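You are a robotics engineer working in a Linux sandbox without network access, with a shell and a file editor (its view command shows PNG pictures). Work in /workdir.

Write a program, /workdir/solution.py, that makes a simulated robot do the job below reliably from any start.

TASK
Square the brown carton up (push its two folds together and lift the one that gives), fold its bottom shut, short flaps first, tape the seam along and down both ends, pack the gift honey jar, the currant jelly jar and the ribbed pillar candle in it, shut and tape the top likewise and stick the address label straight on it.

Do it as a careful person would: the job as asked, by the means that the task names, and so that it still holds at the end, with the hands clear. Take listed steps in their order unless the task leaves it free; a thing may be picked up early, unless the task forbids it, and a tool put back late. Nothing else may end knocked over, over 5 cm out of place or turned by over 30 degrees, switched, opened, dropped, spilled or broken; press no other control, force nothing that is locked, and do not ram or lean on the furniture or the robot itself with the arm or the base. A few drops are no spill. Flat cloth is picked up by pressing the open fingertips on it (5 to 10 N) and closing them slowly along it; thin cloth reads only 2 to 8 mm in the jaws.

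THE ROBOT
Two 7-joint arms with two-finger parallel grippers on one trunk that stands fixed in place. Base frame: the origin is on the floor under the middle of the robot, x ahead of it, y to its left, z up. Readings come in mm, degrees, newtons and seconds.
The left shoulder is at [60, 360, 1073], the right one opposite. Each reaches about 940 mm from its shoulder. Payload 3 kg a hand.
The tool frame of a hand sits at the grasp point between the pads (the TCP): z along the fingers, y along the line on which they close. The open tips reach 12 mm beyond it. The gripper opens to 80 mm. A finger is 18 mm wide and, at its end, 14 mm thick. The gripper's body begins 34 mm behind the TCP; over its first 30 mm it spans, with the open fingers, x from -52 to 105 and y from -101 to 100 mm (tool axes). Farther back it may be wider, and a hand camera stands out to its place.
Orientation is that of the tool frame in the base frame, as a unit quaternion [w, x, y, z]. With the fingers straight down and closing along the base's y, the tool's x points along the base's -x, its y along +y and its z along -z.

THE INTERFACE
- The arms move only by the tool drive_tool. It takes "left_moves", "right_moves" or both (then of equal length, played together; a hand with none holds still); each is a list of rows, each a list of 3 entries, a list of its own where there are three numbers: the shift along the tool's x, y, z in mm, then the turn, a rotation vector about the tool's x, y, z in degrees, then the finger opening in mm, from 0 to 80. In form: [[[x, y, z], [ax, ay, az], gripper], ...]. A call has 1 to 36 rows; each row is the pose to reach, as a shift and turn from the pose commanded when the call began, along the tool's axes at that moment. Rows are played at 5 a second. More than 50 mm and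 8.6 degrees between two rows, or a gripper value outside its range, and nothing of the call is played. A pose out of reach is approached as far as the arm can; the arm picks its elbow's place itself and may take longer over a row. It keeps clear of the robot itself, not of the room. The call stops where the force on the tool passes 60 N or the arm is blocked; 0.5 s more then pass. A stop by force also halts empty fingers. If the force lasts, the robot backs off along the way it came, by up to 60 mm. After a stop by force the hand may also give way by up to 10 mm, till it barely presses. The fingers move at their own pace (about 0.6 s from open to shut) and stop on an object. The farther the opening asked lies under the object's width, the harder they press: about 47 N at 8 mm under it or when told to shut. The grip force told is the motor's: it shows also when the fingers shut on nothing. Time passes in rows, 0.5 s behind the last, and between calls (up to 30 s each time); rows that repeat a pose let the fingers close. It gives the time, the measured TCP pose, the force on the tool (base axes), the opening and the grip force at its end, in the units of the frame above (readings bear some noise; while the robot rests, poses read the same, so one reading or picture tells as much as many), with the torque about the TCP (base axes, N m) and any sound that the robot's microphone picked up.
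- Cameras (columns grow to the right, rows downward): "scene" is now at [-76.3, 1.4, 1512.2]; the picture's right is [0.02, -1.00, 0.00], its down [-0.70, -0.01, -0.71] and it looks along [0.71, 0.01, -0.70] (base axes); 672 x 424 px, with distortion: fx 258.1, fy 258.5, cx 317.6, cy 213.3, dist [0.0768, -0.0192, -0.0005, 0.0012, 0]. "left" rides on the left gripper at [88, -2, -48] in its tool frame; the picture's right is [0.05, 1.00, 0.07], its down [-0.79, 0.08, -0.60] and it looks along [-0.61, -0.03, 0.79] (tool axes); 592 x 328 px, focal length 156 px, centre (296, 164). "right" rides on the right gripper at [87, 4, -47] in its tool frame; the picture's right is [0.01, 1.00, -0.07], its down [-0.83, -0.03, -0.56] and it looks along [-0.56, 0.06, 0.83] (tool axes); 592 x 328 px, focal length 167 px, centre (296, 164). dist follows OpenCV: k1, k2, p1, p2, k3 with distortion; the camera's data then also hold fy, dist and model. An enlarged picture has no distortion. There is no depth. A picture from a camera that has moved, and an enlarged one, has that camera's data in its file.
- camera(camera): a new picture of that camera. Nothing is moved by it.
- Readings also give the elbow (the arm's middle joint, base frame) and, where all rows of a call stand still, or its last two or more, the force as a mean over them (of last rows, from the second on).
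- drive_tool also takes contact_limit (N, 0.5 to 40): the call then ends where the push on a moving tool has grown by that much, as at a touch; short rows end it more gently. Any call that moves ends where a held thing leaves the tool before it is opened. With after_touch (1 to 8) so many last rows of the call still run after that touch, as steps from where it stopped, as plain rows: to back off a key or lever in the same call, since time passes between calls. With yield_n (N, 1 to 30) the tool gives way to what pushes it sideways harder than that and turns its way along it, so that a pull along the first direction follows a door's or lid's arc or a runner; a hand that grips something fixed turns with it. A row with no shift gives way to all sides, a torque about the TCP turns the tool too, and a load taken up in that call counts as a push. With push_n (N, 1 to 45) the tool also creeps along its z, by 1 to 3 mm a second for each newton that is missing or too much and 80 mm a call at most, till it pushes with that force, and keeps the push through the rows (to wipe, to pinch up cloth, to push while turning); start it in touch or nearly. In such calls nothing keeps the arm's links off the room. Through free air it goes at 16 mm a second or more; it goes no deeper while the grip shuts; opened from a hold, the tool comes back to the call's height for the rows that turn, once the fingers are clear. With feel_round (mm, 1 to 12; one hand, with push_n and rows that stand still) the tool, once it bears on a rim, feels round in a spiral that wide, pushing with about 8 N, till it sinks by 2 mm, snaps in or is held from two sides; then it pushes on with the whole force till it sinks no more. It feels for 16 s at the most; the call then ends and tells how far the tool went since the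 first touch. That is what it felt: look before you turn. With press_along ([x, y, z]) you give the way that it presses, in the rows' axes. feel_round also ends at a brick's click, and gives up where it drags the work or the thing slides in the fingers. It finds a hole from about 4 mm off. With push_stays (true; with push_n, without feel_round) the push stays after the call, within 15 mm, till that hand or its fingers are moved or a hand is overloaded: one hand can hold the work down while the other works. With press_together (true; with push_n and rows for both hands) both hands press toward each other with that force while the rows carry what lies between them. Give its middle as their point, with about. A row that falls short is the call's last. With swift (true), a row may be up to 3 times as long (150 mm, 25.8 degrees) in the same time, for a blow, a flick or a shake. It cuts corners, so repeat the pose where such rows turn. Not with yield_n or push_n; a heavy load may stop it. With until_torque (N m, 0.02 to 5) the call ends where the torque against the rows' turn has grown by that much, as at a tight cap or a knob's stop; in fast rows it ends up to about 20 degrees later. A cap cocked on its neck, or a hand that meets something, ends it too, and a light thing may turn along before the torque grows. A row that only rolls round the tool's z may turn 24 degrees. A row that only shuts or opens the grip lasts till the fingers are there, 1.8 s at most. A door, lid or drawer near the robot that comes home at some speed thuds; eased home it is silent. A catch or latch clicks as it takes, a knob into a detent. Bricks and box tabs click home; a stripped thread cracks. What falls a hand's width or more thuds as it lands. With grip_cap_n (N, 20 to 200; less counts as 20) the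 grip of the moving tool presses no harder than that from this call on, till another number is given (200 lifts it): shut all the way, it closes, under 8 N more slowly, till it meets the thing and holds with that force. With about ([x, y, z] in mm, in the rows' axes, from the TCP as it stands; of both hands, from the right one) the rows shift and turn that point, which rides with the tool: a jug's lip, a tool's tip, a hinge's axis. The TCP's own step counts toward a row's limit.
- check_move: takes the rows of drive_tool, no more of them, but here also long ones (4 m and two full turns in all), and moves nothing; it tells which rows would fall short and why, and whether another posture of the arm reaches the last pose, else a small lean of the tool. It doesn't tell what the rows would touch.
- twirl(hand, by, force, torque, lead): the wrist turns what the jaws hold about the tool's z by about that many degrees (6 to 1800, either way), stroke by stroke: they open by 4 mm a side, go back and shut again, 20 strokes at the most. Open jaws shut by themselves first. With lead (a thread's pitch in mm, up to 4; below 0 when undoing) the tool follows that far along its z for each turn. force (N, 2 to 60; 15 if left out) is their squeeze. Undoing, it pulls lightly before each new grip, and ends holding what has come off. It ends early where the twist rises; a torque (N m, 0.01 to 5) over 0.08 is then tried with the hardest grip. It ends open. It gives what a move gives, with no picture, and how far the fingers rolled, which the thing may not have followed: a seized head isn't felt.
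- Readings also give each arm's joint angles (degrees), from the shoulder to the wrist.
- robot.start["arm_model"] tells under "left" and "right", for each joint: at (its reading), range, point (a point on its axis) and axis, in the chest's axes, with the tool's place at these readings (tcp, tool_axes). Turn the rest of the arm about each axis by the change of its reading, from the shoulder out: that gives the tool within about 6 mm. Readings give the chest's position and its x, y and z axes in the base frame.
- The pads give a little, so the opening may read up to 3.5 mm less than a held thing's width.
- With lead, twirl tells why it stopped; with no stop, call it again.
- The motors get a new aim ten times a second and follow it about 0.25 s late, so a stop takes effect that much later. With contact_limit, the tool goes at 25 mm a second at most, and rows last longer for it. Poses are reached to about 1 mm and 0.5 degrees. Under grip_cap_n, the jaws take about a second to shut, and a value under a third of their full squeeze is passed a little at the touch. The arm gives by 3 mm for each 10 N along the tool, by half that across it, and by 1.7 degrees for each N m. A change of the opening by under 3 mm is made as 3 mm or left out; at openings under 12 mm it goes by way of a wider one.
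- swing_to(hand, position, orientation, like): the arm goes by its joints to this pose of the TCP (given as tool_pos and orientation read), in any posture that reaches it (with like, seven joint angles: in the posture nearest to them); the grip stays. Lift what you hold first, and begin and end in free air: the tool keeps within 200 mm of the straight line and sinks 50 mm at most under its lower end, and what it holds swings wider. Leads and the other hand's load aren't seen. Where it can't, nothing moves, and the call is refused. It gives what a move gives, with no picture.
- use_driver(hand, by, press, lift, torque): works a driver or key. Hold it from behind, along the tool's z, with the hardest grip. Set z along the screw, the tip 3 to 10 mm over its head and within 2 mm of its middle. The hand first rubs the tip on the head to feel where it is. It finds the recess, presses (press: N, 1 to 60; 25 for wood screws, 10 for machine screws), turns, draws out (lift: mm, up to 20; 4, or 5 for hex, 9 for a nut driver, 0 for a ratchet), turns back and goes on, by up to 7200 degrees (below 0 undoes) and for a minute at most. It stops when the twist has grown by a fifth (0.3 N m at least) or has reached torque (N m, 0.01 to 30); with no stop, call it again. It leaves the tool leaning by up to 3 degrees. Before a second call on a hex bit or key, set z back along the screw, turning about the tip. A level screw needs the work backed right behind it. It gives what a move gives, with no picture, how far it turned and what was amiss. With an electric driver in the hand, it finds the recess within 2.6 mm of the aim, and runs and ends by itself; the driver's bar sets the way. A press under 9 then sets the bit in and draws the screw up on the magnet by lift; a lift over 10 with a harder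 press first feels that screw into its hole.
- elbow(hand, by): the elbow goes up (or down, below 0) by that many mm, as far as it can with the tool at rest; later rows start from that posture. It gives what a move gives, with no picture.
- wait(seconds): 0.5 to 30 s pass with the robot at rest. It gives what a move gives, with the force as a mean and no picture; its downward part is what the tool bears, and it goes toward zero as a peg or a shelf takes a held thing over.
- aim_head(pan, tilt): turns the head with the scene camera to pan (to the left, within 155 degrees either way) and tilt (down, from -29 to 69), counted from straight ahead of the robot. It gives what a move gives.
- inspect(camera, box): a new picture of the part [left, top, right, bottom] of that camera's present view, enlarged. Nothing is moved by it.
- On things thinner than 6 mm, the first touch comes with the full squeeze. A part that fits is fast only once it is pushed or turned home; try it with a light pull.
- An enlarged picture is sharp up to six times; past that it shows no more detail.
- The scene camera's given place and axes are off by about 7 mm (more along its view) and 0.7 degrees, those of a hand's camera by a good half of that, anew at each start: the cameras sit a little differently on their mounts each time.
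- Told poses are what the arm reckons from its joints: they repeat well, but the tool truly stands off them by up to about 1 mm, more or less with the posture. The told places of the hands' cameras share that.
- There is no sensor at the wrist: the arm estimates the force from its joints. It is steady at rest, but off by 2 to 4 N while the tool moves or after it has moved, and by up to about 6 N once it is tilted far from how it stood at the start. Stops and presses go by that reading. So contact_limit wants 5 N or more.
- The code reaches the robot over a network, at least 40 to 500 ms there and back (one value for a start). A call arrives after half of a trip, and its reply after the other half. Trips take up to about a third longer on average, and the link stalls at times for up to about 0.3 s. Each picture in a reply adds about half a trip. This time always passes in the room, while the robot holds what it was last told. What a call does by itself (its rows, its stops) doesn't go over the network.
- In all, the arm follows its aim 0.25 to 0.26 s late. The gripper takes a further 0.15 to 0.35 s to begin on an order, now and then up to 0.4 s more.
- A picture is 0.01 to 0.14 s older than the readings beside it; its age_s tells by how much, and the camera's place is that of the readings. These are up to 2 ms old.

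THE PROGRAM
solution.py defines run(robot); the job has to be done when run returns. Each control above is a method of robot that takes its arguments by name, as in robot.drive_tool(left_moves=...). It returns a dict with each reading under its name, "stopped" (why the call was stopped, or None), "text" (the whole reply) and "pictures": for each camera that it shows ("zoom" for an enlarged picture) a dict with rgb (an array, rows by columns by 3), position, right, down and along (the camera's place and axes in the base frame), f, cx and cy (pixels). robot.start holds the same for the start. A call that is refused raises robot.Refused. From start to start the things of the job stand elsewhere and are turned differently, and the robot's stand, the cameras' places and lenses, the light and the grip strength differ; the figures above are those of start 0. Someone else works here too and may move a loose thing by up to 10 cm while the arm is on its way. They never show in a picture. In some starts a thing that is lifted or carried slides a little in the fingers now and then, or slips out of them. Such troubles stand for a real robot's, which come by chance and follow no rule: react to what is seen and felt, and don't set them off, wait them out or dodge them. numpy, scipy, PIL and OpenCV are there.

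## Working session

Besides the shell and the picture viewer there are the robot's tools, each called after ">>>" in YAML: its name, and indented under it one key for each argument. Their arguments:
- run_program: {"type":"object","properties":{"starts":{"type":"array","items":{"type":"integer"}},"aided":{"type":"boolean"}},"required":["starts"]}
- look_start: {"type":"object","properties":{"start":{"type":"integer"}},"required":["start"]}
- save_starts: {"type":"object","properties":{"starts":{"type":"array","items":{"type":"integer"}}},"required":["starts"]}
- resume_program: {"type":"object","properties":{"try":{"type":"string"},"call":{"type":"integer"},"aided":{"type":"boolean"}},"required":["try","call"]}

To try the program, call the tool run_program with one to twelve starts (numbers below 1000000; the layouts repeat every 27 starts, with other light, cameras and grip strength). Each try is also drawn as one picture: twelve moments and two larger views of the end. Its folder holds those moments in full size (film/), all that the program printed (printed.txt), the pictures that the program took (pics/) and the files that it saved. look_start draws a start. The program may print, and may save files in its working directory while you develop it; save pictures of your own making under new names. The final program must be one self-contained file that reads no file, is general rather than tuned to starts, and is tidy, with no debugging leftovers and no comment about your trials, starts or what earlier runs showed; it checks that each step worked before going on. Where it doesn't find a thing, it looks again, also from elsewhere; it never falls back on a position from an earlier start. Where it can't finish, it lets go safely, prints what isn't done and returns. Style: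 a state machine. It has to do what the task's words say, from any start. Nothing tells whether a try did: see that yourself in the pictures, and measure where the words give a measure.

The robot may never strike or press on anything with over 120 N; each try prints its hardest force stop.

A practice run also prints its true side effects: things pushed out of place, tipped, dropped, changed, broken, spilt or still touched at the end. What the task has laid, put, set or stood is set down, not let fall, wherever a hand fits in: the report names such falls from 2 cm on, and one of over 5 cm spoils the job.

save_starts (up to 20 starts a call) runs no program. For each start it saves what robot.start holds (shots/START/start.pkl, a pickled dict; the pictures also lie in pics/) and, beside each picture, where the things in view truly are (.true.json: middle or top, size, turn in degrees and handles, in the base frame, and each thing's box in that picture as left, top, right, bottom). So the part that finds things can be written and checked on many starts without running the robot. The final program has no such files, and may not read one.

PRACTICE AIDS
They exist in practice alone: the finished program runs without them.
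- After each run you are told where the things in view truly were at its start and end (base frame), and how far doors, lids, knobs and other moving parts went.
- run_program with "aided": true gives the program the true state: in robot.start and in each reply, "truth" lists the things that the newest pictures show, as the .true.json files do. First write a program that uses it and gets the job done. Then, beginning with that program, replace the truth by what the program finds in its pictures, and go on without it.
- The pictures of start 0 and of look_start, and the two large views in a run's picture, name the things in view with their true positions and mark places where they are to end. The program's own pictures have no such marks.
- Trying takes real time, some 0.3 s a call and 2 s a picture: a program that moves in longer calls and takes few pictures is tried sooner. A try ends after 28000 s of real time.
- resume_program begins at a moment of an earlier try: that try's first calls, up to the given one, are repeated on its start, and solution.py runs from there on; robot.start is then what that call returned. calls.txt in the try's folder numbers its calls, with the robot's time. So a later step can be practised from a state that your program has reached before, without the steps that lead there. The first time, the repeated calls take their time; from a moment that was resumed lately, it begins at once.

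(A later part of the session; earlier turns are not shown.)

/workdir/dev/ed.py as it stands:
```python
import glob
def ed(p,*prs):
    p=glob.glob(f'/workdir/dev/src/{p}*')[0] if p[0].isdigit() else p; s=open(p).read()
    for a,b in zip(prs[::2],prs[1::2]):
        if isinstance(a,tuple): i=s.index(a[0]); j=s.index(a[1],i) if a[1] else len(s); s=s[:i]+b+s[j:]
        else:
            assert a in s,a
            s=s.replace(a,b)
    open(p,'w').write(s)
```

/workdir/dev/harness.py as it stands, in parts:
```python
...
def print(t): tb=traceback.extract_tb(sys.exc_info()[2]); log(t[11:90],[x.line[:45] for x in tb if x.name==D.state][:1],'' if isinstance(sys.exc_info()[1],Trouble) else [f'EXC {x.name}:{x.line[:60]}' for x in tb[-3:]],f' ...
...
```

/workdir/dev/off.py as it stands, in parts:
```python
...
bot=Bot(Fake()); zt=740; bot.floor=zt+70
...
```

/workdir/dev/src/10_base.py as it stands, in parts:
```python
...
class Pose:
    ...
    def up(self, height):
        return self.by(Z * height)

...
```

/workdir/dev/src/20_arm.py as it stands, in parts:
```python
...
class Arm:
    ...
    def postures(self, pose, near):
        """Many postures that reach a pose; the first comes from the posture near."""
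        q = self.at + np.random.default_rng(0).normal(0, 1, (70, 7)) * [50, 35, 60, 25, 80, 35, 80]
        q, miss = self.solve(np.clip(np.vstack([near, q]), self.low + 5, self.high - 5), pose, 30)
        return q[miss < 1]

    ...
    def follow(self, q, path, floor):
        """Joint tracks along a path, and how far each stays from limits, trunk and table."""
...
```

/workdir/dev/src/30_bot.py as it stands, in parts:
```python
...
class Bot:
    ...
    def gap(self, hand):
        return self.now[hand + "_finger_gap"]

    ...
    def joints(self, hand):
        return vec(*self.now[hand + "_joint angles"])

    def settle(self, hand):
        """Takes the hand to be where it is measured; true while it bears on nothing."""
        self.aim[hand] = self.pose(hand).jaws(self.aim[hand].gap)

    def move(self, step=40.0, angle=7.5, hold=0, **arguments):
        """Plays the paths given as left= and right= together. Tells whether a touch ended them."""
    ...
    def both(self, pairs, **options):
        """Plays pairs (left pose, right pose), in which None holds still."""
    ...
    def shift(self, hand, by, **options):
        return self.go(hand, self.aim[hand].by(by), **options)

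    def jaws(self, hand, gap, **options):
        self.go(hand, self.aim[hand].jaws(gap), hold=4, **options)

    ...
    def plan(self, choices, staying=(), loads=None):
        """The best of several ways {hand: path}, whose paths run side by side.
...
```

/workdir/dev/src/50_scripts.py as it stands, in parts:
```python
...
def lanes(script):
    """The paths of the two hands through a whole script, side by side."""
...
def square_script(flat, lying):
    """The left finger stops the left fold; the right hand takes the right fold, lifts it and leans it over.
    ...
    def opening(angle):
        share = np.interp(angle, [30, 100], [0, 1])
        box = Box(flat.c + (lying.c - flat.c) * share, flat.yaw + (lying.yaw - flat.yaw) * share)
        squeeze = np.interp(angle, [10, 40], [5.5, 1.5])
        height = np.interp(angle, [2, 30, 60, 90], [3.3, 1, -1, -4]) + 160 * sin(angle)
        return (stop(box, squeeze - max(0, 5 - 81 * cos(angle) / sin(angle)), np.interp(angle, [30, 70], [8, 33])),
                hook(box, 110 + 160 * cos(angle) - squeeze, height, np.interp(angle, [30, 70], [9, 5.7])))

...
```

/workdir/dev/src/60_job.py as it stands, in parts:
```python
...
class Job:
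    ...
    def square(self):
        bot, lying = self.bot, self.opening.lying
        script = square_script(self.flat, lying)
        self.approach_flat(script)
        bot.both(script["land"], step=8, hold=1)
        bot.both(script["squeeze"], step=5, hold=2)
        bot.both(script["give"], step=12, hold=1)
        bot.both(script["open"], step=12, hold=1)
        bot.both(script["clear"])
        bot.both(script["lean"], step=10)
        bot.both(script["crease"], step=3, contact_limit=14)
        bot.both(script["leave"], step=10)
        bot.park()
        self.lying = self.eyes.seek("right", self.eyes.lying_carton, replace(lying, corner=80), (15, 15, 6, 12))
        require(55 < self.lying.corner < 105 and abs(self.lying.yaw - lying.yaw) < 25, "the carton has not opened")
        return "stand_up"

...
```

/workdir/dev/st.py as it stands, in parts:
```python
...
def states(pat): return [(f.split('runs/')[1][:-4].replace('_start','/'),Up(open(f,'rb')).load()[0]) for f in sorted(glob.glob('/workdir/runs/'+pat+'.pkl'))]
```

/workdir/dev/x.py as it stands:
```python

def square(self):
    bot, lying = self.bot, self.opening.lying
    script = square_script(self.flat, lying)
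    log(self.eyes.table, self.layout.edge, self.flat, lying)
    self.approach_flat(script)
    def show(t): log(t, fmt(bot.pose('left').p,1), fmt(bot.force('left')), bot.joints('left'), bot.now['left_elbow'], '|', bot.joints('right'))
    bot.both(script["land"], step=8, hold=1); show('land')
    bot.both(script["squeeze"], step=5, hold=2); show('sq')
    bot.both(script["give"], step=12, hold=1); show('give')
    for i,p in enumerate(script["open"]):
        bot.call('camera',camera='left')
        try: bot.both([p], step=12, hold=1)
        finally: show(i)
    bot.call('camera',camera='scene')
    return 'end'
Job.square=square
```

>>> resume_program:
  try: "090_start58"
  call: 153
  aided: true

```text
start 58: the program ran to its end; ended at 305 s after 28 calls; force stops 0; side effects: parcel right is still touched; parcel back is still touched; parcel left is still touched; picture: runs/092_start58/film.png
truly, at the start (base frame, mm): gift honey jar middle [625.0, 153.0, 775.0], turned -2.0 degrees; brown carton inside top [665.0, -223.0, 823.0], turned -73.0 degrees; currant jelly jar middle [647.0, 36.0, 775.0], turned -65.0 degrees; ribbed pillar candle middle [747.0, 155.0, 770.0], turned -5.0 degrees; address label middle [799.0, 15.0, 815.0], turned -82.0 degrees; brown carton left bottom flap middle [615.0, -207.0, 748.0], turned to 0.0 degrees (shut 90.0, open 0.0); brown carton front bottom flap middle [620.0, -237.0, 742.0], turned to 0.0 degrees (shut 90.0, open 0.0); brown carton back bottom flap middle [668.0, -389.0, 751.0], turned to 0.0 degrees (shut 90.0, open 0.0); parcel string ball middle [755.0, 330.0, 770.0], turned -30.0 degrees; label feeder middle [825.0, 19.0, 777.0], turned -82.0 degrees; brown carton left wall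 middle [696.0, -181.0, 748.0], turned to 2.0 degrees (shut 90.0, open 0.0)
truly, at the end (base frame, mm): brown carton middle [654.0, -174.0, 747.0], turned -63.0 degrees; gift honey jar middle [581.0, 210.0, 775.0], turned -2.0 degrees; currant jelly jar middle [654.0, 167.0, 775.0], turned -65.0 degrees; address label middle [799.0, 15.0, 815.0], turned -82.0 degrees; brown carton back wall middle [633.0, -132.0, 904.0], turned to 70.1 degrees (shut 90.0, open 0.0); brown carton left wall middle [593.0, -53.0, 831.0], turned to 109.9 degrees (shut 90.0, open 0.0); brown carton right wall middle [694.0, -252.0, 821.0], turned to 109.9 degrees (shut 90.0, open 0.0); brown carton back top flap middle [712.0, -92.0, 905.0], turned to -0.6 degrees (shut 90.0, open 0.0); brown carton back bottom flap middle [554.0, -172.0, 905.0], turned to -1.0 degrees (shut 90.0, open 0.0); brown carton left top flap middle [669.0, -15.0, 831.0], turned to -0.3 degrees (shut 90.0, open 0.0); brown carton left bottom flap middle [517.0, -92.0, 831.0], turned to 0.4 degrees (shut 90.0, open 0.0); brown carton right top flap middle [769.0, -214.0, 820.0], turned to 1.0 degrees (shut 90.0, open 0.0); brown carton right bottom flap middle [618.0, -290.0, 820.0], turned to 0.9 degrees (shut 90.0, open 0.0); brown carton front top flap middle [733.0, -134.0, 748.0], turned to 1.1 degrees (shut 90.0, open 0.0); brown carton front bottom flap middle [575.0, -214.0, 748.0], turned to 0.6 degrees (shut 90.0, open 0.0); label feeder middle [825.0, 19.0, 777.0], turned -82.0 degrees
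truly, parts that move: brown carton left bottom flap turns from 90 (shut) to 0 (open) degrees: 0 at the start, 0 to 0.4 on the way, 0.4 at the end; brown carton front bottom flap turns from 90 (shut) to 0 (open) degrees: 0 at the start, 0 to 0.6 on the way, 0.6 at the end; brown carton back bottom flap turns from 90 (shut) to 0 (open) degrees: 0 at the start, -1 to 0 on the way, -1 at the end; brown carton left wall turns from 90 (shut) to 0 (open) degrees: 2 at the start, 2 to 109.9 on the way, 109.9 at the end; brown carton left top flap turns from 90 (shut) to 0 (open) degrees: -0.3 at the start, -0.3 to -0.3 on the way, -0.3 at the end; brown carton front top flap turns from 90 (shut) to 0 (open) degrees: 1.1 at the start, 1.1 to 1.1 on the way, 1.1 at the end; brown carton back wall turns from 90 (shut) to 0 (open) degrees: 161.6 at the start, 70.1 to 161.6 on the way, 70.1 at the end; brown carton right bottom flap turns from 90 (shut) to 0 (open) degrees: 0.9 at the start, 0.9 to 0.9 on the way, 0.9 at the end
```

```bash
cd /workdir/dev && cut -c1-220 ../runs/092_start58/log.txt; ls ../runs/092_start58/pics | grep png | tr '\n' ' '
```

```text
=find_fold@153
   lyin 630,-127,-62,88 e 0,0,-0,0,-69 fit 0.20
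=square@154
739.5999999999999 Box(c=array([ 564., -212.,  740.]), yaw=np.float64(5.5), corner=90.0) Box(c=array([ 630., -127.,  740.]), yaw=np.float64(-61.51906587477905), corner=np.float64(19.166315804630777)) Box(c=array([ 655., -
   lyin 630,-127,-62,18 e 0,1,-0,1,1 fit 0.43
land 565.4,-6.9,754.5 -2,0,-1 [ 54.  43. -16. 111.  36.  24. -52.] [241.0, 154.0, 1251.0] | [ -8.  45.  11.  90.   0.  49. -29.]
sq 573.2,-20.8,754.8 -7,9,2 [ 54.  45. -17. 108.  35.  26. -50.] [243.0, 148.9, 1242.1] | [ -7.  44.  11.  93.   0.  48. -28.]
give 573.0,-20.3,754.6 -6,7,2 [ 54.  45. -17. 108.  35.  26. -50.] [242.9, 148.9, 1243.0] | [ -7.  40.  11.  95.   0.  49. -27.]
0 575.5,-25.8,753.9 -6,5,1 [ 49.  44. -10. 109.  40.  18. -57.] [252.9, 160.1, 1243.9] | [ -6.  38.  11.  96.   0.  50. -26.]
1 579.4,-31.7,754.7 -4,4,-2 [ 41.  44.  -1. 110.  47.  11. -67.] [270.0, 178.1, 1244.1] | [ -6.  34.  11.  98.  -0.  50. -24.]
2 582.5,-37.3,754.7 -5,8,-0 [ 30.  45.  12. 109.  55.   3. -79.] [293.8, 202.9, 1237.9] | [ -4.  32.  11. 100.  -0.  50. -22.]
3 586.7,-44.4,755.8 -5,5,-1 [ 16.  50.  28. 106.  65.  -5. -98.] [326.0, 240.1, 1220.0] | [ -3.  30.  11. 102.  -1.  50. -20.]
4 590.2,-50.0,754.7 -5,8,-2 [ 19.  50.  26. 105.  64.  -4. -96.] [323.0, 231.9, 1219.2] | [ -2.  28.  12. 104.  -1.  50. -18.]
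5 593.9,-51.8,756.6 -9,12,-3 [ 17.  51.  28. 105.  64.  -4. -98.] [327.1, 237.1, 1215.0] | [ -1.  27.  12. 106.  -1.  49. -16.]
6 591.8,-47.2,755.9 -6,8,-3 [ 16.  51.  29. 105.  65.  -5. -99.] [328.9, 241.9, 1216.1] | [  1.  26.  13. 107.  -1.  48. -14.]
7 585.5,-37.6,755.1 -1,3,-3 [  14.   50.   31.  108.   65.   -6. -100.] [330.1, 250.2, 1220.1] | [  2.  26.  13. 108.  -1.  48. -12.]
== end @179 t=304
    end leftW=110 ('654,-174,747', -63.0, 3) ('618,-196,829', -63.0)
187_zoom.png 192_zoom.png 197_left.png 200_left.png 202_left.png 204_left.png 206_left.png 208_left.png 210_left.png 212_left.png 214_scene.png 215_scene.png 216_zoom.png 
```

```bash
cd /workdir/dev && rm x.py; cat src/20_arm.py; sed -n 1,104p src/30_bot.py; sed -n 154,240p src/30_bot.py; cat off.py st.py | cut -c1-220
```

```text
# ---------------------------------------------------------------- arm postures

HAND_BALLS = np.array([[0, 0, -238, 52], [0, 0, -185, 50], [0, 0, -130, 48], [0, -68, -115, 26], [0, -72, -65, 32],
                       [0, -25, -65, 34], [0, 25, -65, 34], [0, 72, -65, 32], [93, 0, -66, 24],
                       [50, 0, -90, 15], [0, 0, -15, 25]], float)
FOREARM_BALLS = np.array([[-310, 0, 60], [-235, 0, 60], [-180, 50, 50], [-125, 85, 32], [-65, 90, 34],
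                          [0, 72, 60], [0, 0, 55]], float)
TRUNK_BALLS = np.array([[-40, 0, 800, 190], [-40, 0, 950, 190], [-40, 0, 1100, 190],
                        [-60, 0, 1300, 110], [-76, 0, 1480, 130]], float)
LIMB, LIMB_AND_WRIST = slice(0, 9), slice(0, 11)
AMPLE = 22


def clearance(a, b):
    """The least distance between two sets of balls (x, y, z, radius)."""
    apart = np.linalg.norm(a[..., :, None, :3] - b[..., None, :, :3], axis=-1)
    return (apart - a[..., :, None, 3] - b[..., None, :, 3]).min((-1, -2))


class Arm:
    """Kinematics of one arm, for many postures (rows of joint angles) at once."""

    def __init__(self, model, chest, chest_axes):
        to_base = np.array(chest_axes, float)
        self.at = np.array(model["at"], float)
        self.low, self.high = np.array(model["range"], float).T
        self.points = np.array(model["point"]) @ to_base + chest
        self.axes = np.array([unit(a) for a in model["axis"]]) @ to_base
        self.tcp = np.array(model["tcp"]) @ to_base + chest
        tool = np.array(model["tool_axes"]) @ to_base
        self.tool = axes(tool[2], x=tool[0])
        self.skew = np.array([np.cross(np.eye(3), a) for a in self.axes])

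    def forward(self, q):
        a = np.radians(q - self.at)[..., None, None]
        joints = np.eye(3) + np.sin(a) * self.skew + (1 - np.cos(a)) * (self.skew @ self.skew)
        R, t = np.broadcast_to(np.eye(3), (len(q), 3, 3)), np.zeros((len(q), 3))
        points, pins = [], []
        for i in range(7):
            points.append(R @ self.points[i] + t)
            pins.append(R @ self.axes[i])
            R = R @ joints[:, i]
            t = points[-1] - R @ self.points[i]
        return R @ self.tcp + t, R @ self.tool, np.stack(points, 1), np.stack(pins, 1)

    def solve(self, q, pose, rounds=3):
        """Goes to a pose by the least joint motion, as the robot's own control does."""
        for _ in range(rounds):
            p, R, points, pins = self.forward(q)
            twist = Rotation.from_matrix(pose.R @ R.transpose(0, 2, 1)).as_rotvec()
            miss = np.c_[pose.p - p, 300 * twist]
            J = np.concatenate([np.cross(pins, p[:, None] - points), 300 * pins], 2)
            normal = J.transpose(0, 2, 1) @ J + 100 * np.eye(6)
            step = np.degrees(J @ np.linalg.solve(normal, miss[..., None]))[..., 0]
            step *= (20 / np.maximum(20, np.abs(step).max(1)))[:, None]
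            q = np.clip(q + step, self.low, self.high)
        return q, np.linalg.norm(miss, axis=1)

    def postures(self, pose, near):
        """Many postures that reach a pose; the first comes from the posture near."""
        q = self.at + np.random.default_rng(0).normal(0, 1, (70, 7)) * [50, 35, 60, 25, 80, 35, 80]
        q, miss = self.solve(np.clip(np.vstack([near, q]), self.low + 5, self.high - 5), pose, 30)
        return q[miss < 1]

    def balls(self, q):
        """Balls that cover elbow, forearm and hand."""
        shape = q.shape[:-1]
        p, R, points, pins = self.forward(q.reshape(-1, 7))
        elbow, wrist = points[:, 3], points[:, 5]
        outward = pins[:, 4] * np.sign(((wrist - elbow) * pins[:, 4]).sum(1, keepdims=True))
        centres = [elbow + pins[:, 3] * aside for aside in (-50, 50)]
        centres += [wrist + outward * along + pins[:, 5] * aside for along, aside, _ in FOREARM_BALLS]
        centres += [p + R @ ball[:3] for ball in HAND_BALLS]
        radii = np.broadcast_to(np.r_[60, 60, FOREARM_BALLS[:, 2], HAND_BALLS[:, 3]], (len(p), len(centres)))
        return np.dstack([np.stack(centres, 1), radii]).reshape(*shape, -1, 4)

    def follow(self, q, path, floor):
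        """Joint tracks along a path, and how far each stays from limits, trunk and table."""
        track, margin = [q], np.full(len(q), np.inf)
        for a, b in zip(path[:1] + path, path):
            count = a.steps_to(b, 35, 9)
            for i in range(1, count + 1):
                q, miss = self.solve(q, a.toward(b, i / count))
                spare = np.minimum(np.minimum(q - self.low, self.high - q).min(1), q[:, 3] - 28)
                margin = np.minimum(margin, np.where(miss > 3, -miss, spare))
            track.append(q)
        track = np.stack(track[1:], 1)
        limb = self.balls(track)[:, :, LIMB]
        room = np.minimum(clearance(limb, TRUNK_BALLS), (limb[..., 2] - limb[..., 3]).min(2) - floor)
        return track, np.minimum(margin, room.min(1) / 2)


# ---------------------------------------------------------------- moving the robot

PARKED = {"left": Pose(vec(400, 450, 1300), axes(-Z, y=Y), 80),
          "right": Pose(vec(400, -450, 1300), axes(-Z, y=Y), 80)}


@dataclass
class Plan:
    """Paths for one or both hands, and the postures to begin them in."""
    margin: float
    paths: dict
    postures: dict
    choice: int


class Bot:
    """Drives the hands through poses of the base frame."""

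    def __init__(self, robot):
        self.robot = robot
        self.now = dict(robot.start)
        self.arms = {}
        self.aim = {}
        self.floor = 800.0
        for hand in HANDS:
            self.arms[hand] = Arm(robot.start["arm_model"][hand], np.array(self.now["chest position"]),
                                  self.now["chest axes"])
            self.aim[hand] = self.pose(hand)
        self.home = {hand: self.joints(hand) for hand in HANDS}

    def call(self, name, **arguments):
        try:
            reply = getattr(self.robot, name)(**arguments)
        except self.robot.Refused as refusal:
            raise Trouble(f"the robot refused {name}: {refusal}") from None
        self.now.update(reply)
        return reply

    def pose(self, hand):
        w, x, y, z = self.now[hand + "_orientation"]
        return Pose(vec(*self.now[hand + "_tool_pos"]), Rotation.from_quat([x, y, z, w]).as_matrix(),
                    float(np.clip(self.gap(hand), 0, 80)))

    def gap(self, hand):
        return self.now[hand + "_finger_gap"]

    def force(self, hand):
        return vec(*self.now[hand + "_force"])

    def torque(self, hand):
        return vec(*self.now[hand + "_torque"])

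    def joints(self, hand):
        return vec(*self.now[hand + "_joint angles"])

    def settle(self, hand):
        """Takes the hand to be where it is measured; true while it bears on nothing."""
        self.aim[hand] = self.pose(hand).jaws(self.aim[hand].gap)

    def move(self, step=40.0, angle=7.5, hold=0, **arguments):
        """Plays the paths given as left= and right= together. Tells whether a touch ended them."""
        paths = {hand: arguments.pop(hand) for hand in HANDS if hand in arguments}
        rows = {hand: [self.aim[hand]] for hand in paths}
        for i in range(max(len(path) for path in paths.values())):
            legs = {hand: (rows[hand][-1], path[min(i, len(path) - 1)]) for hand, path in paths.items()}
            count = max(a.steps_to(b, step, angle) for a, b in legs.values())
            for hand, (a, b) in legs.items():
                rows[hand] += [a.toward(b, k / count) for k in range(1, count + 1)]
        rows = {hand: poses[1:] + poses[-1:] * hold for hand, poses in rows.items()}
        while any(rows.values()):
            count = min(36, *(len(poses) for poses in rows.values()))
            while any(self._turned_far(hand, poses[:count]) for hand, poses in rows.items()):
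                count -= 1
            if self._play({hand: poses[:count] for hand, poses in rows.items()}, arguments):
                return True
            rows = {hand: poses[count:] for hand, poses in rows.items()}
        return False

    def _turned_far(self, hand, poses):
        return any(norm(turn_between(self.aim[hand].R, pose.R)) > 160 for pose in poses)

    def _play(self, rows, options):
        moves = {}
        for hand, poses in rows.items():
            start = self.aim[hand]
            moves[hand + "_moves"] = [[(start.R.T @ (pose.p - start.p)).tolist(),
                                       turn_between(start.R, pose.R).tolist(), float(pose.gap)]
                                      for pose in poses]
        stopped = self.call("drive_tool", **moves, **options)["stopped"]
        for hand, poses in rows.items():
            self.aim[hand] = poses[-1]
        short = [hand for hand in rows if self.pose(hand).steps_to(self.aim[hand], 25, 9) > 1]
        if stopped or short:
            for hand in HANDS if stopped else rows:
                self.settle(hand)
        if short and not stopped:
            raise Trouble(f"the {short[0]} hand fell short")
        if stopped and "as much as was asked" not in stopped:
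            raise Trouble(stopped)
        return bool(stopped)

    def go(self, hand, *path, **options):
    def plan(self, choices, staying=(), loads=None):
        """The best of several ways {hand: path}, whose paths run side by side.

        The hands named in staying keep their posture; loads holds balls that ride on a hand.
        """
        best = Plan(-np.inf, {}, {}, -1)
        for choice, paths in enumerate(choices):
            paths = {hand: [self.aim[hand] if hand in staying else self.aloft(hand, path[0])] + path
                     for hand, path in paths.items()}
            tried = {hand: self._candidates(hand, path, hand in staying, (loads or {}).get(hand))
                     for hand, path in paths.items()}
            if any(len(margin) == 0 for _, margin, _, _ in tried.values()):
                continue
            if len(tried) == 1:
                (hand, (postures, margin, effort, _)), = tried.items()
                i = np.argmax(margin - effort)
                plan = Plan(margin[i], paths, {hand: postures[i]}, choice)
            else:
                (ql, ml, el, bl), (qr, mr, er, br) = tried["left"], tried["right"]
                apart = np.minimum(clearance(bl[:, None, :, LIMB_AND_WRIST], br[None]),
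                                   clearance(bl[:, None], br[None, :, :, LIMB_AND_WRIST]))
                margin = np.minimum(np.minimum(ml[:, None], mr[None]), (apart.min(2) - 2) / 2)
                score = margin + 0.2 * (ml[:, None] + mr[None]) - el[:, None] - er[None]
                i, j = np.unravel_index(np.argmax(score), score.shape)
                plan = Plan(margin[i, j], paths, {"left": ql[i], "right": qr[j]}, choice)
            if plan.margin > best.margin + 1:
                best = plan
            if best.margin >= 0.75 * AMPLE:
                break
        return best

    def can_follow(self, scripts, staying=(), loads=None):
        return self.plan([lanes(script) for script in scripts], staying, loads).margin > 2

    def _candidates(self, hand, path, stays, load):
        arm, q = self.arms[hand], self.joints(hand)
        postures = q[None] if stays else arm.postures(path[0], q)
        if len(postures) == 0:
            return postures, [], [], []
        track, margin = arm.follow(postures, path, self.floor)
        margin = np.minimum(margin, AMPLE)
        effort = np.abs(postures - q) @ vec(1, 1, 1, 1, 1, 1, 0.3) / 80
        keep = []
        for i in np.argsort(effort - margin):
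            if len(keep) < 20 and all(np.abs(postures[i] - postures[k]).max() > 9 for k in keep):
                keep.append(i)
        balls = arm.balls(track[keep])
        if load is not None:
            riding = np.array([np.c_[pose.p + load[:, :3] @ pose.R.T, load[:, 3]] for pose in path])
            balls = np.concatenate([balls, np.broadcast_to(riding, (len(keep), *riding.shape))], 2)
        return postures[keep], margin[keep], effort[keep], balls

    def swing(self, hand, pose, posture):
        """Goes by the joints to a pose high in free air."""
        if abs(pose.gap - self.aim[hand].gap) > 2:
            self.go(hand, self.aim[hand].jaws(pose.gap))
        x, y, z, w = Rotation.from_matrix(pose.R).as_quat().tolist()
        reply = self.call("swing_to", hand=hand, position=pose.p.tolist(), orientation=[w, x, y, z],
                          like=posture.tolist())
        self.settle(hand)
        if reply["stopped"]:
            raise Trouble(reply["stopped"])

    def begin(self, scripts, staying=(), loads=None):
        """Picks the script that the arms can follow best, takes its postures, and gives it."""
        plan = self.plan([lanes(script) for script in scripts], staying, loads)
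        if plan.margin < 0:
            raise Trouble("the arms cannot reach the work")
        for hand, path in plan.paths.items():
            if hand not in staying:
                self.swing(hand, path[0], plan.postures[hand])
        return scripts[plan.choice]

    def park(self, *hands):
        """Takes the hands up from the work, and then out of the head camera's view."""
        hands = [hand for hand in hands or HANDS if norm(self.aim[hand].p - PARKED[hand].p) > 20]
        if hands:
            self.move(**{hand: [self.aloft(hand, self.aim[hand])] for hand in hands})
        for hand in hands:
            self.swing(hand, PARKED[hand].jaws(self.aim[hand].gap), self.home[hand])
"""offline: the program's own planner on a fake robot"""
import glob,pickle,sys,time,itertools,warnings
exec(''.join(open(f).read() for f in sorted(glob.glob('/workdir/dev/src/*.py'))))
np.set_printoptions(suppress=True,precision=0,linewidth=200)
class Fake:
    Refused=KeyError
    def __init__(s,n=9): s.start=pickle.load(open(f'/workdir/shots/{n}/start.pkl','rb'))
bot=Bot(Fake()); zt=740; bot.floor=zt+70
SIDES=list(itertools.product((1,-1),repeat=2))
def each(scripts,**k): return [int(bot.plan([lanes(s)],**k).margin) if bot.plan([lanes(s)],**k).margin>-1e9 else -999 for s in scripts]
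def m(s,**k): return int(max(-99,bot.plan([lanes(s)],**k).margin))
def why(s,**k):
    p=bot.plan([lanes(s)],**k); names=['aloft']+[f'{n}{i}' for n,part in s.items() for i in range(len(part))]; B={}; out=[f'{p.margin:.0f}']
    for h in p.paths:
        A=bot.arms[h]; tr,mg=A.follow(p.postures[h][None],p.paths[h],bot.floor); q=tr[0]; B[h]=A.balls(q)
        sp=np.minimum(q-A.low,A.high-q); sp[:,3]=np.minimum(sp[:,3],q[:,3]-28); i,j=np.unravel_index(sp.argmin(),sp.shape)
        tk=clearance(B[h][:,LIMB],TRUNK_BALLS)/2
        out.append(f'{h} {mg[0]:.0f} (j{j+1} {sp.min():.0f} @{names[i]}; trunk {tk.min():.0f} @{names[tk.argmin()]})')
    if len(B)==2:
        L,R=B['left'],B['right']; d=np.linalg.norm(L[:,:,None,:3]-R[:,None,:,:3],axis=-1)-L[:,:,None,3]-R[:,None,:,3]; hh=d[:,11:,11:].min(); d[:,11:,11:]=999
        i,a,b=np.unravel_index(d.argmin(),d.shape); out.append(f'apart {d.min():.0f} @{names[i]} {BN[a]}/{BN[b]} hh {hh:.0f}')
    return ' | '.join(out)
BN='elb elb f310 f235 f180 plate plate wside wrist top l7 flange knob end- body body end+ cam bracket fingers'.split()
import glob,io,pickle,sys,types,os
import off as m
class Up(pickle.Unpickler):
    def persistent_load(s,k): return None if k=='robot' else m.np.zeros(k,'uint8') if isinstance(k,tuple) else getattr(m,k)
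def states(pat): return [(f.split('runs/')[1][:-4].replace('_start','/'),Up(open(f,'rb')).load()[0]) for f in sorted(glob.glob('/workdir/runs/'+pat+'.pkl'))]
```

```bash
cd /workdir/dev && cat > t16.py <<'EOF'
from st import states
from off import *
for tag,j in states('0[89][09]_*/st_*_square'):
    if tag[:3]=='080': continue
    s=square_script(j.flat,j.opening.lying); p=j.bot.plan([lanes(s)]); A=j.bot.arms['left']
    tr,mg=A.follow(p.postures['left'][None],p.paths['left'],j.bot.floor); q=tr[0][3:18]
    P=A.postures(p.paths['left'][0],j.bot.joints('left')); T,M=A.follow(P,p.paths['left'],j.bot.floor); rate=np.abs(np.diff(T[:,3:18],axis=1)).max((1,2)); k=np.argmin(rate+100*(M<12))
    print(tag[:6],int(p.margin),q[0],'j6',q[:,5].min().round(),'rate',np.abs(np.diff(q,axis=0)).max().round(),'| best',rate[k].round(),M[k].round(),T[k,3])
EOF
python t16.py 2>&1 | tail -24
```

```text
089/15 22 [ 41.  50. -14.  95.  31.  35. -83.] j6 -0.0 rate 12.0 | best 11.0 14.0 [ 28.  49.   1.  96.  12.  32. -72.]
089/16 22 [ 49.  46. -16. 102.  34.  32. -74.] j6 2.0 rate 13.0 | best 12.0 13.0 [ 61.  50. -29. 100.  48.  37. -81.]
089/18 22 [ 31.  43.  -8. 107.  27.  28. -80.] j6 -6.0 rate 12.0 | best 9.0 12.0 [-115.  -58.  134.  103.   68.   47. -101.]
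089/19 14 [ 58.  66. -29.  73.  44.  47. -64.] j6 14.0 rate 11.0 | best 10.0 12.0 [ 50.  62. -18.  74.  31.  43. -58.]
089/27 16 [ 59.  66. -34.  73.  49.  50. -72.] j6 20.0 rate 10.0 | best 9.0 12.0 [ 45.  60. -14.  75.  27.  43. -63.]
089/30 14 [ 58.  64. -29.  73.  43.  47. -64.] j6 13.0 rate 11.0 | best 10.0 14.0 [ 59.  65. -31.  73.  46.  47. -64.]
089/32 17 [ 55.  67. -34.  70.  49.  53. -80.] j6 21.0 rate 10.0 | best 8.0 13.0 [ 41.  61. -12.  72.  24.  45. -70.]
089/33 13 [ 57.  63. -23.  72.  37.  47. -68.] j6 6.0 rate 10.0 | best 9.0 12.0 [ 54.  62. -19.  72.  32.  46. -66.]
089/36 22 [ 35.  50. -14.  97.  32.  34. -86.] j6 4.0 rate 10.0 | best 9.0 24.0 [  57.   60.  -41.   94.   62.   47. -100.]
089/37 22 [ 37.  50. -11.  94.  27.  35. -80.] j6 -2.0 rate 11.0 | best 10.0 19.0 [ 59.  59. -38.  91.  58.  47. -94.]
089/38 21 [ 55.  55. -24.  91.  43.  37. -69.] j6 10.0 rate 14.0 | best 7.0 13.0 [-15.  80.  63.  88. -76.  56.  -9.]
090/54 16 [ 59.  67. -35.  72.  50.  51. -71.] j6 20.0 rate 10.0 | best 9.0 12.0 [ 45.  61. -14.  74.  26.  43. -62.]
090/55 16 [ 56.  54. -20.  89.  35.  37. -61.] j6 -0.0 rate 14.0 | best 7.0 13.0 [-10.  82.  66.  85. -78.  59.  -6.]
090/56 14 [ 56.  55. -19.  85.  33.  40. -65.] j6 -2.0 rate 12.0 | best 11.0 13.0 [ 52.  54. -14.  85.  28.  38. -62.]
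090/58 18 [ 55.  47. -19. 105.  38.  27. -51.] j6 -3.0 rate 19.0 | best 7.0 16.0 [-17.  69.  57. 101. -75.  48.  14.]
090/58 18 [ 55.  47. -19. 105.  38.  27. -51.] j6 -3.0 rate 19.0 | best 7.0 16.0 [-17.  69.  57. 101. -75.  48.  14.]
090/59 18 [ 57.  66. -35.  72.  50.  52. -80.] j6 21.0 rate 10.0 | best 9.0 13.0 [ 41.  60. -11.  74.  24.  44. -69.]
090/60 14 [ 57.  63. -24.  73.  38.  47. -69.] j6 7.0 rate 10.0 | best 9.0 12.0 [ 52.  61. -17.  74.  29.  44. -65.]
090/61 16 [ 54.  57. -20.  82.  34.  42. -71.] j6 2.0 rate 11.0 | best 10.0 14.0 [ 49.  56. -14.  82.  27.  40. -68.]
090/63 22 [ 35.  50. -14.  97.  32.  34. -86.] j6 3.0 rate 10.0 | best 9.0 13.0 [ 21.  49.   1.  98.  12.  31. -74.]
090/66 14 [ 14.  60.  36.  88. -45.  39.   4.] j6 -3.0 rate 10.0 | best 9.0 16.0 [  6.  67.  48.  86. -60.  46.  10.]
090/67 11 [ 57.  62. -21.  74.  34.  45. -65.] j6 7.0 rate 9.0 | best 8.0 -55.0 [ 79.  83. -64.  70.  82.  66. -78.]
090/71 18 [ 53.  60. -32.  84.  50.  46. -84.] j6 20.0 rate 9.0 | best 8.0 14.0 [ 39.  55. -14.  85.  29.  39. -75.]
090/73 15 [ 57.  65. -29.  73.  44.  46. -64.] j6 14.0 rate 11.0 | best 10.0 12.0 [ 50.  62. -17.  74.  31.  42. -59.]
```

```bash
cd /workdir/dev && cat > e1.py <<'EOF'
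from ed import ed
ed('60', '''bot.both(script["open"], step=12, hold=1)''', '''bot.both(script["open"], step=4, hold=1)''',
'''                for hand in hands:
                    bot.settle(hand)
                    if bot.aim[hand].gap < 3:
                        bot.jaws(hand, min(80, bot.gap(hand) + 16))
                bot.move(**{hand: [bot.aim[hand].up(np.clip(bot.floor + 230 - bot.aim[hand].p[2], 0, 130))]
                            for hand in hands}, step=15)
''', '''                for hand in hands:
                    bot.settle(hand)
                    if bot.aim[hand].gap < 3:
                        bot.jaws(hand, min(80, bot.gap(hand) + 16))
                for hand in sorted(hands, key=lambda hand: -bot.aim[hand].p[2]):
                    bot.shift(hand, Z * np.clip(bot.floor + 230 - bot.aim[hand].p[2], 0, 130), step=15)
''')
EOF
echo; grep -n "def brace_pose" -A12 src/55_tape.py
```

```text
30:def brace_pose(box, kind):
31-    """The left hand pressing on the far long flap, clear of the gun's way."""
32-    point = box.at(-20, 56, LID)
33-    if kind == 0:
34-        return Pose.touching(point, axes(leaning(box.v, 28), x=box.v), (FINGER_HALF_WIDTH, 0, FINGER_END), 50)
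35-    return pusher(point, box.v, 30, kind, 40)
36-
37-
38-def tape_script(box, grasp, fork, kind):
39-    """The gun is taken at grasp, run from the far end wall over the lid to the near one, and laid back.
40-
41-    In a weak grip it sags as it is lifted; pressing its side against the carton's trues it up again.
42-    """
```

```bash
cd /workdir/dev && python e1.py && python b.py -r 90/71 343 -s pack -v fetch_carton
```

```text
resume 090_start71 call 343
ok
```

>>> resume_program:
  try: "090_start71"
  call: 343
  aided: true

```text
start 71: the program ran to its end; ended at 785 s after 40 calls; force stops 0; side effects: none; picture: runs/093_start71/film.png
truly, at the start (base frame, mm): gift honey jar middle [710.0, 127.0, 773.0], turned -62.0 degrees; brown carton inside top [684.0, -120.0, 821.0], turned -81.0 degrees; currant jelly jar middle [751.0, 347.0, 773.0], turned -91.0 degrees; ribbed pillar candle middle [637.0, 105.0, 768.0], turned -123.0 degrees; address label middle [871.0, 158.0, 813.0], turned -89.0 degrees; brown carton back bottom flap middle [662.0, -285.0, 749.0], turned to 0.0 degrees (shut 90.0, open 0.0); brown carton back wall middle [750.0, -271.0, 749.0], turned to 178.0 degrees (shut 90.0, open 0.0); brown carton front bottom flap middle [638.0, -127.0, 740.0], turned to 0.0 degrees (shut 90.0, open 0.0); brown carton left bottom flap middle [638.0, -96.0, 746.0], turned to 0.0 degrees (shut 90.0, open 0.0); brown carton left wall middle [722.0, -83.0, 746.0], turned to 2.0 degrees (shut 90.0, open 0.0); brown carton back top flap middle [838.0, -258.0, 749.0], turned to 0.0 degrees (shut 90.0, open 0.0); red tape gun middle [812.0, -476.0, 767.0], turned 37.0 degrees; brown carton front top flap middle [814.0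, -100.0, 740.0], turned to 0.0 degrees (shut 90.0, open 0.0); brown carton left top flap middle [805.0, -71.0, 746.0], turned to 0.0 degrees (shut 90.0, open 0.0)
truly, at the end (base frame, mm): brown carton middle [729.0, -85.0, 788.0], turned -30.0 degrees; gift honey jar middle [755.0, 127.0, 773.0], turned -63.0 degrees; brown carton inside top [688.0, -156.0, 746.0], turned -30.0 degrees; currant jelly jar middle [751.0, 347.0, 773.0], turned -91.0 degrees; ribbed pillar candle middle [631.0, 184.0, 768.0], turned -124.0 degrees; address label middle [871.0, 158.0, 813.0], turned -89.0 degrees
truly, parts that move: brown carton back bottom flap turns from 90 (shut) to 0 (open) degrees: 0 at the start, -6.2 to 90.3 on the way, 90 at the end; brown carton back wall turns from 90 (shut) to 0 (open) degrees: 178 at the start, 45 to 178 on the way, 92.4 at the end; brown carton front bottom flap turns from 90 (shut) to 0 (open) degrees: 0 at the start, -134.5 to 90.3 on the way, 90 at the end; brown carton left bottom flap turns from 90 (shut) to 0 (open) degrees: 0 at the start, -0.7 to 112.2 on the way, 89.8 at the end; brown carton left wall turns from 90 (shut) to 0 (open) degrees: 2 at the start, 2 to 135 on the way, 87.6 at the end; brown carton back top flap turns from 90 (shut) to 0 (open) degrees: 0 at the start, -130.3 to 9.3 on the way, -68.3 at the end; brown carton front top flap turns from 90 (shut) to 0 (open) degrees: 0 at the start, -98.9 to 1.8 on the way, -49.6 at the end; brown carton left top flap turns from 90 (shut) to 0 (open) degrees: 0 at the start, -42.6 to 22.5 on the way, -19.2 at the end
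```

```bash
cd /workdir/dev && cut -c1-160 ../runs/093_start71/log.txt
```

```text
=find_side_up@343
   upri 689,-249,-47,92 [nan,nan,nan,nan] tilt 90 e -1,-0,0,0 [11,-1,0,-2] fit 0.55
=fetch_carton@345
   plan 0/16 margin 22
 [348] fetch_carton:5 r 631,-307,962 F0,0,-0 g56
 [349] reach:2 r 631,-307,907 F-0,0,1 g56
 [350] fetch_carton:7 r 631,-307,907 F-1,0,2 g4
 [351] fetch_carton:10 r 655,-224,907 F-2,-2,-0 g4
 [352] fetch_carton:11 r 654,-224,907 F-2,-2,0 g43
 [353] fetch_carton:12 r 654,-224,977 F-2,-2,-2 g43
   upri 692,-150,-29,92 [nan,nan,nan,nan] tilt 90 e -1,0,0,1 [11,-1,0,-1] fit 0.51
=spread@356
   upri 690,-157,-30,92 [nan,nan,nan,nan] tilt 90 e 2,-1,1,0 [-20,1,-51,-70] fit 0.51
== pack @381 t=784
    end  ('729,-85,788', -30.0, 90) ('688,-156,746', -30.0)
```

```bash
cd /workdir/dev; awk 'length>120{print FILENAME":"FNR": "$0}' src/*.py; cat lint.py | head -30
```

```text
src/40_vision.py:41:         return np.stack([ndimage.map_coordinates(self.logs[..., i], where, order=1, mode="nearest") for i in range(3)], -1)
src/40_vision.py:115:         inner, outer = (view.at_pixels(view.pixel(marks(side, spots)) + shifts[:, None]).min(-1) for spots in zip(*pairs))
src/40_vision.py:190:         for angle, length, width, mirror in ((0, -2 * rim, half, 1), (up, FLAP - 1, half - 3, 1), (down, FLAP - 1, half - 3, -1)):
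src/40_vision.py:205: EDGE_MARKS = np.array([[(1, t, end, face), (0, 1, 0, 0)] for t in np.linspace(0.08, 0.92, 7) for end in (0, 1) for face in (0, 1)]
src/40_vision.py:206:                       + [[(1, end, t, face), (0, 0, 1, 0)] for t in np.linspace(0.05, 0.95, 10) for end in (0, 1) for face in (0, 1)])
src/40_vision.py:231:     """The figures near guess for which the edges of shape(figures) lie on edges of the picture, and how well they do."""
src/40_vision.py:250:         slopes = np.array([((view.pixel(edge_marks(shape(figures + 0.1 * step))[0][shown]) - pixels) * normal).sum(1) / 0.1
src/45_eyes.py:141:             colour = view.colour(edge.at(up=height) + depths[:, None, None] * edge.u + np.arange(-450, 450, 10)[:, None] * edge.v)
src/50_scripts.py:155:         return Pose(box.on_flap(side[second], 0, 70, CARD / 2, -12), axes(leaning(right, 32 * side[second][0]), x=right), 0)
src/50_scripts.py:165:         return only(hand, [push(hand, 0, 62, 0, 0), push(hand, 15, 60, 20, 4), push(hand, 30, 58, 50), push(hand, 42, 55)])
src/50_scripts.py:312:         return Pose.touching(point, axes(leaning(-out, 15 if wall[0] else 28), x=out), (-FINGER_HALF_WIDTH, 0, FINGER_END), 80)
src/55_tape.py:69:         return Pose.touching(gun.at(along, GUN_HANDLE[1], GUN_HANDLE[2] + up), tilt @ axes(-Z, x=heading(yaw)), 3 * Z, 0)
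src/55_tape.py:117:         """Moves the roller till it touches, and renews the left hand's push, which a stop ends. Tells how far it went."""
src/57_label.py:38:             "leave": lefts([laid.by(Z * 30 - place.u * 80 + place.v * 90).jaws(10), laid.by(Z * 100 - place.u * 90 + place.v * 220).jaws(10)])}
src/58_room.py:40:     """How the flat carton is to be opened: the nudge due first, where it is to lie, and the room that all this takes."""
src/58_room.py:90:             ways += [(cost + more, nudges, end, lying) for cost, nudges, end in front for more, lying in self._lying_places(end)]
src/60_job.py:239:         self.in_way = [good for good, spare in zip(self.goods, room(self.needed, goods_posts(self.goods.values()))) if spare < 12]
src/60_job.py:285:         require(max(norm(now.at(along) - self.flat.at(along)) for along in (-110, 270)) < 6, "the carton has been moved")
src/60_job.py:417:         scripts = [short_flaps_script(found, goal, first, self.bottom_shut, 106 if self.bottom_shut else 112) for goal in goals]
src/60_job.py:454:         script = bot.begin([long_flaps_script(self.box, self.flaps, sides, pitch) for pitch in (0, 15) for sides in SIDES])
src/60_job.py:545:             scripts = [return_script(self.gun, self.gun_home, lean, roll, side, way) for side in (0, 1) for way in (0, 1)]
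import ast,sys,dis,builtins,types,glob
def lint(src,full=False):
    g={'__name__':'m'}; code=compile(src,'s','exec'); tree=ast.parse(src)
    top=set(dir(builtins))
    for i in dis.get_instructions(code):
        if i.opname in('STORE_NAME','STORE_GLOBAL'): top.add(i.argval)
    used=set(); bad=[]
    def walk(c):
        loc={i.argval for i in dis.get_instructions(c) if i.opname=='STORE_NAME'}
        for i in dis.get_instructions(c):
            if i.opname in('LOAD_GLOBAL','LOAD_NAME'):
                used.add(i.argval)
                if i.argval not in top|loc|{'__annotations__'}: bad.append(('undefined',i.argval,i.positions.lineno))
        for k in c.co_consts:
            if isinstance(k,types.CodeType): walk(k)
    walk(code)
    defs={n.name for n in ast.walk(tree) if isinstance(n,ast.FunctionDef)}|{n.attr for n in ast.walk(tree) if isinstance(n,ast.Attribute) and isinstance(n.ctx,ast.Store)}|{n.id for c in ast.walk(tree) if isinstance(c,ast.ClassDef) for s in c.body if not isinstance(s,ast.FunctionDef) for n in ast.walk(s) if isinstance(n,ast.Name) and isinstance(n.ctx,ast.Store)}
    for n in ast.walk(tree):
        if isinstance(n,ast.Attribute) and isinstance(n.ctx,ast.Load):
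            o=n.value; nm=o.id if isinstance(o,ast.Name) else o.attr if isinstance(o,ast.Attribute) else ''
            if nm in('self','bot','eyes','box','view','layout','run','opening','good') and n.attr not in defs|{'robot'}: bad.append(('attr',nm+'.'+n.attr,n.lineno))
    if full:
        bad+=[('unused',k) for k in top-set(dir(builtins))-used-{'run'}]
        attrs={n.attr for n in ast.walk(tree) if isinstance(n,ast.Attribute) and isinstance(n.ctx,ast.Load)}|{n.value for n in ast.walk(tree) if isinstance(n,ast.Constant)}|{n.id for n in ast.walk(tree) if isinstance(n,ast.Name) and isinstance(n.ctx,ast.Load)}
        bad+=[('unused attr',k) for k in defs-attrs-{'__init__'}]
        for f in ast.walk(tree):
            if isinstance(f,ast.FunctionDef):
                st={n.id for n in ast.walk(f) if isinstance(n,ast.Name) and isinstance(n.ctx,ast.Store)}|{a.arg for a in f.args.args}; ld={n.id for n in ast.walk(f) if isinstance(n,ast.Name) and isinstance(n.ctx,ast.Load)}
                bad+=[('unused local',f.name,k) for k in st-ld-{'_','self'}]
        bad+=[('long',i+1,len(l)) for i,l in enumerate(src.split('\n')) if len(l)>120][:full]
```

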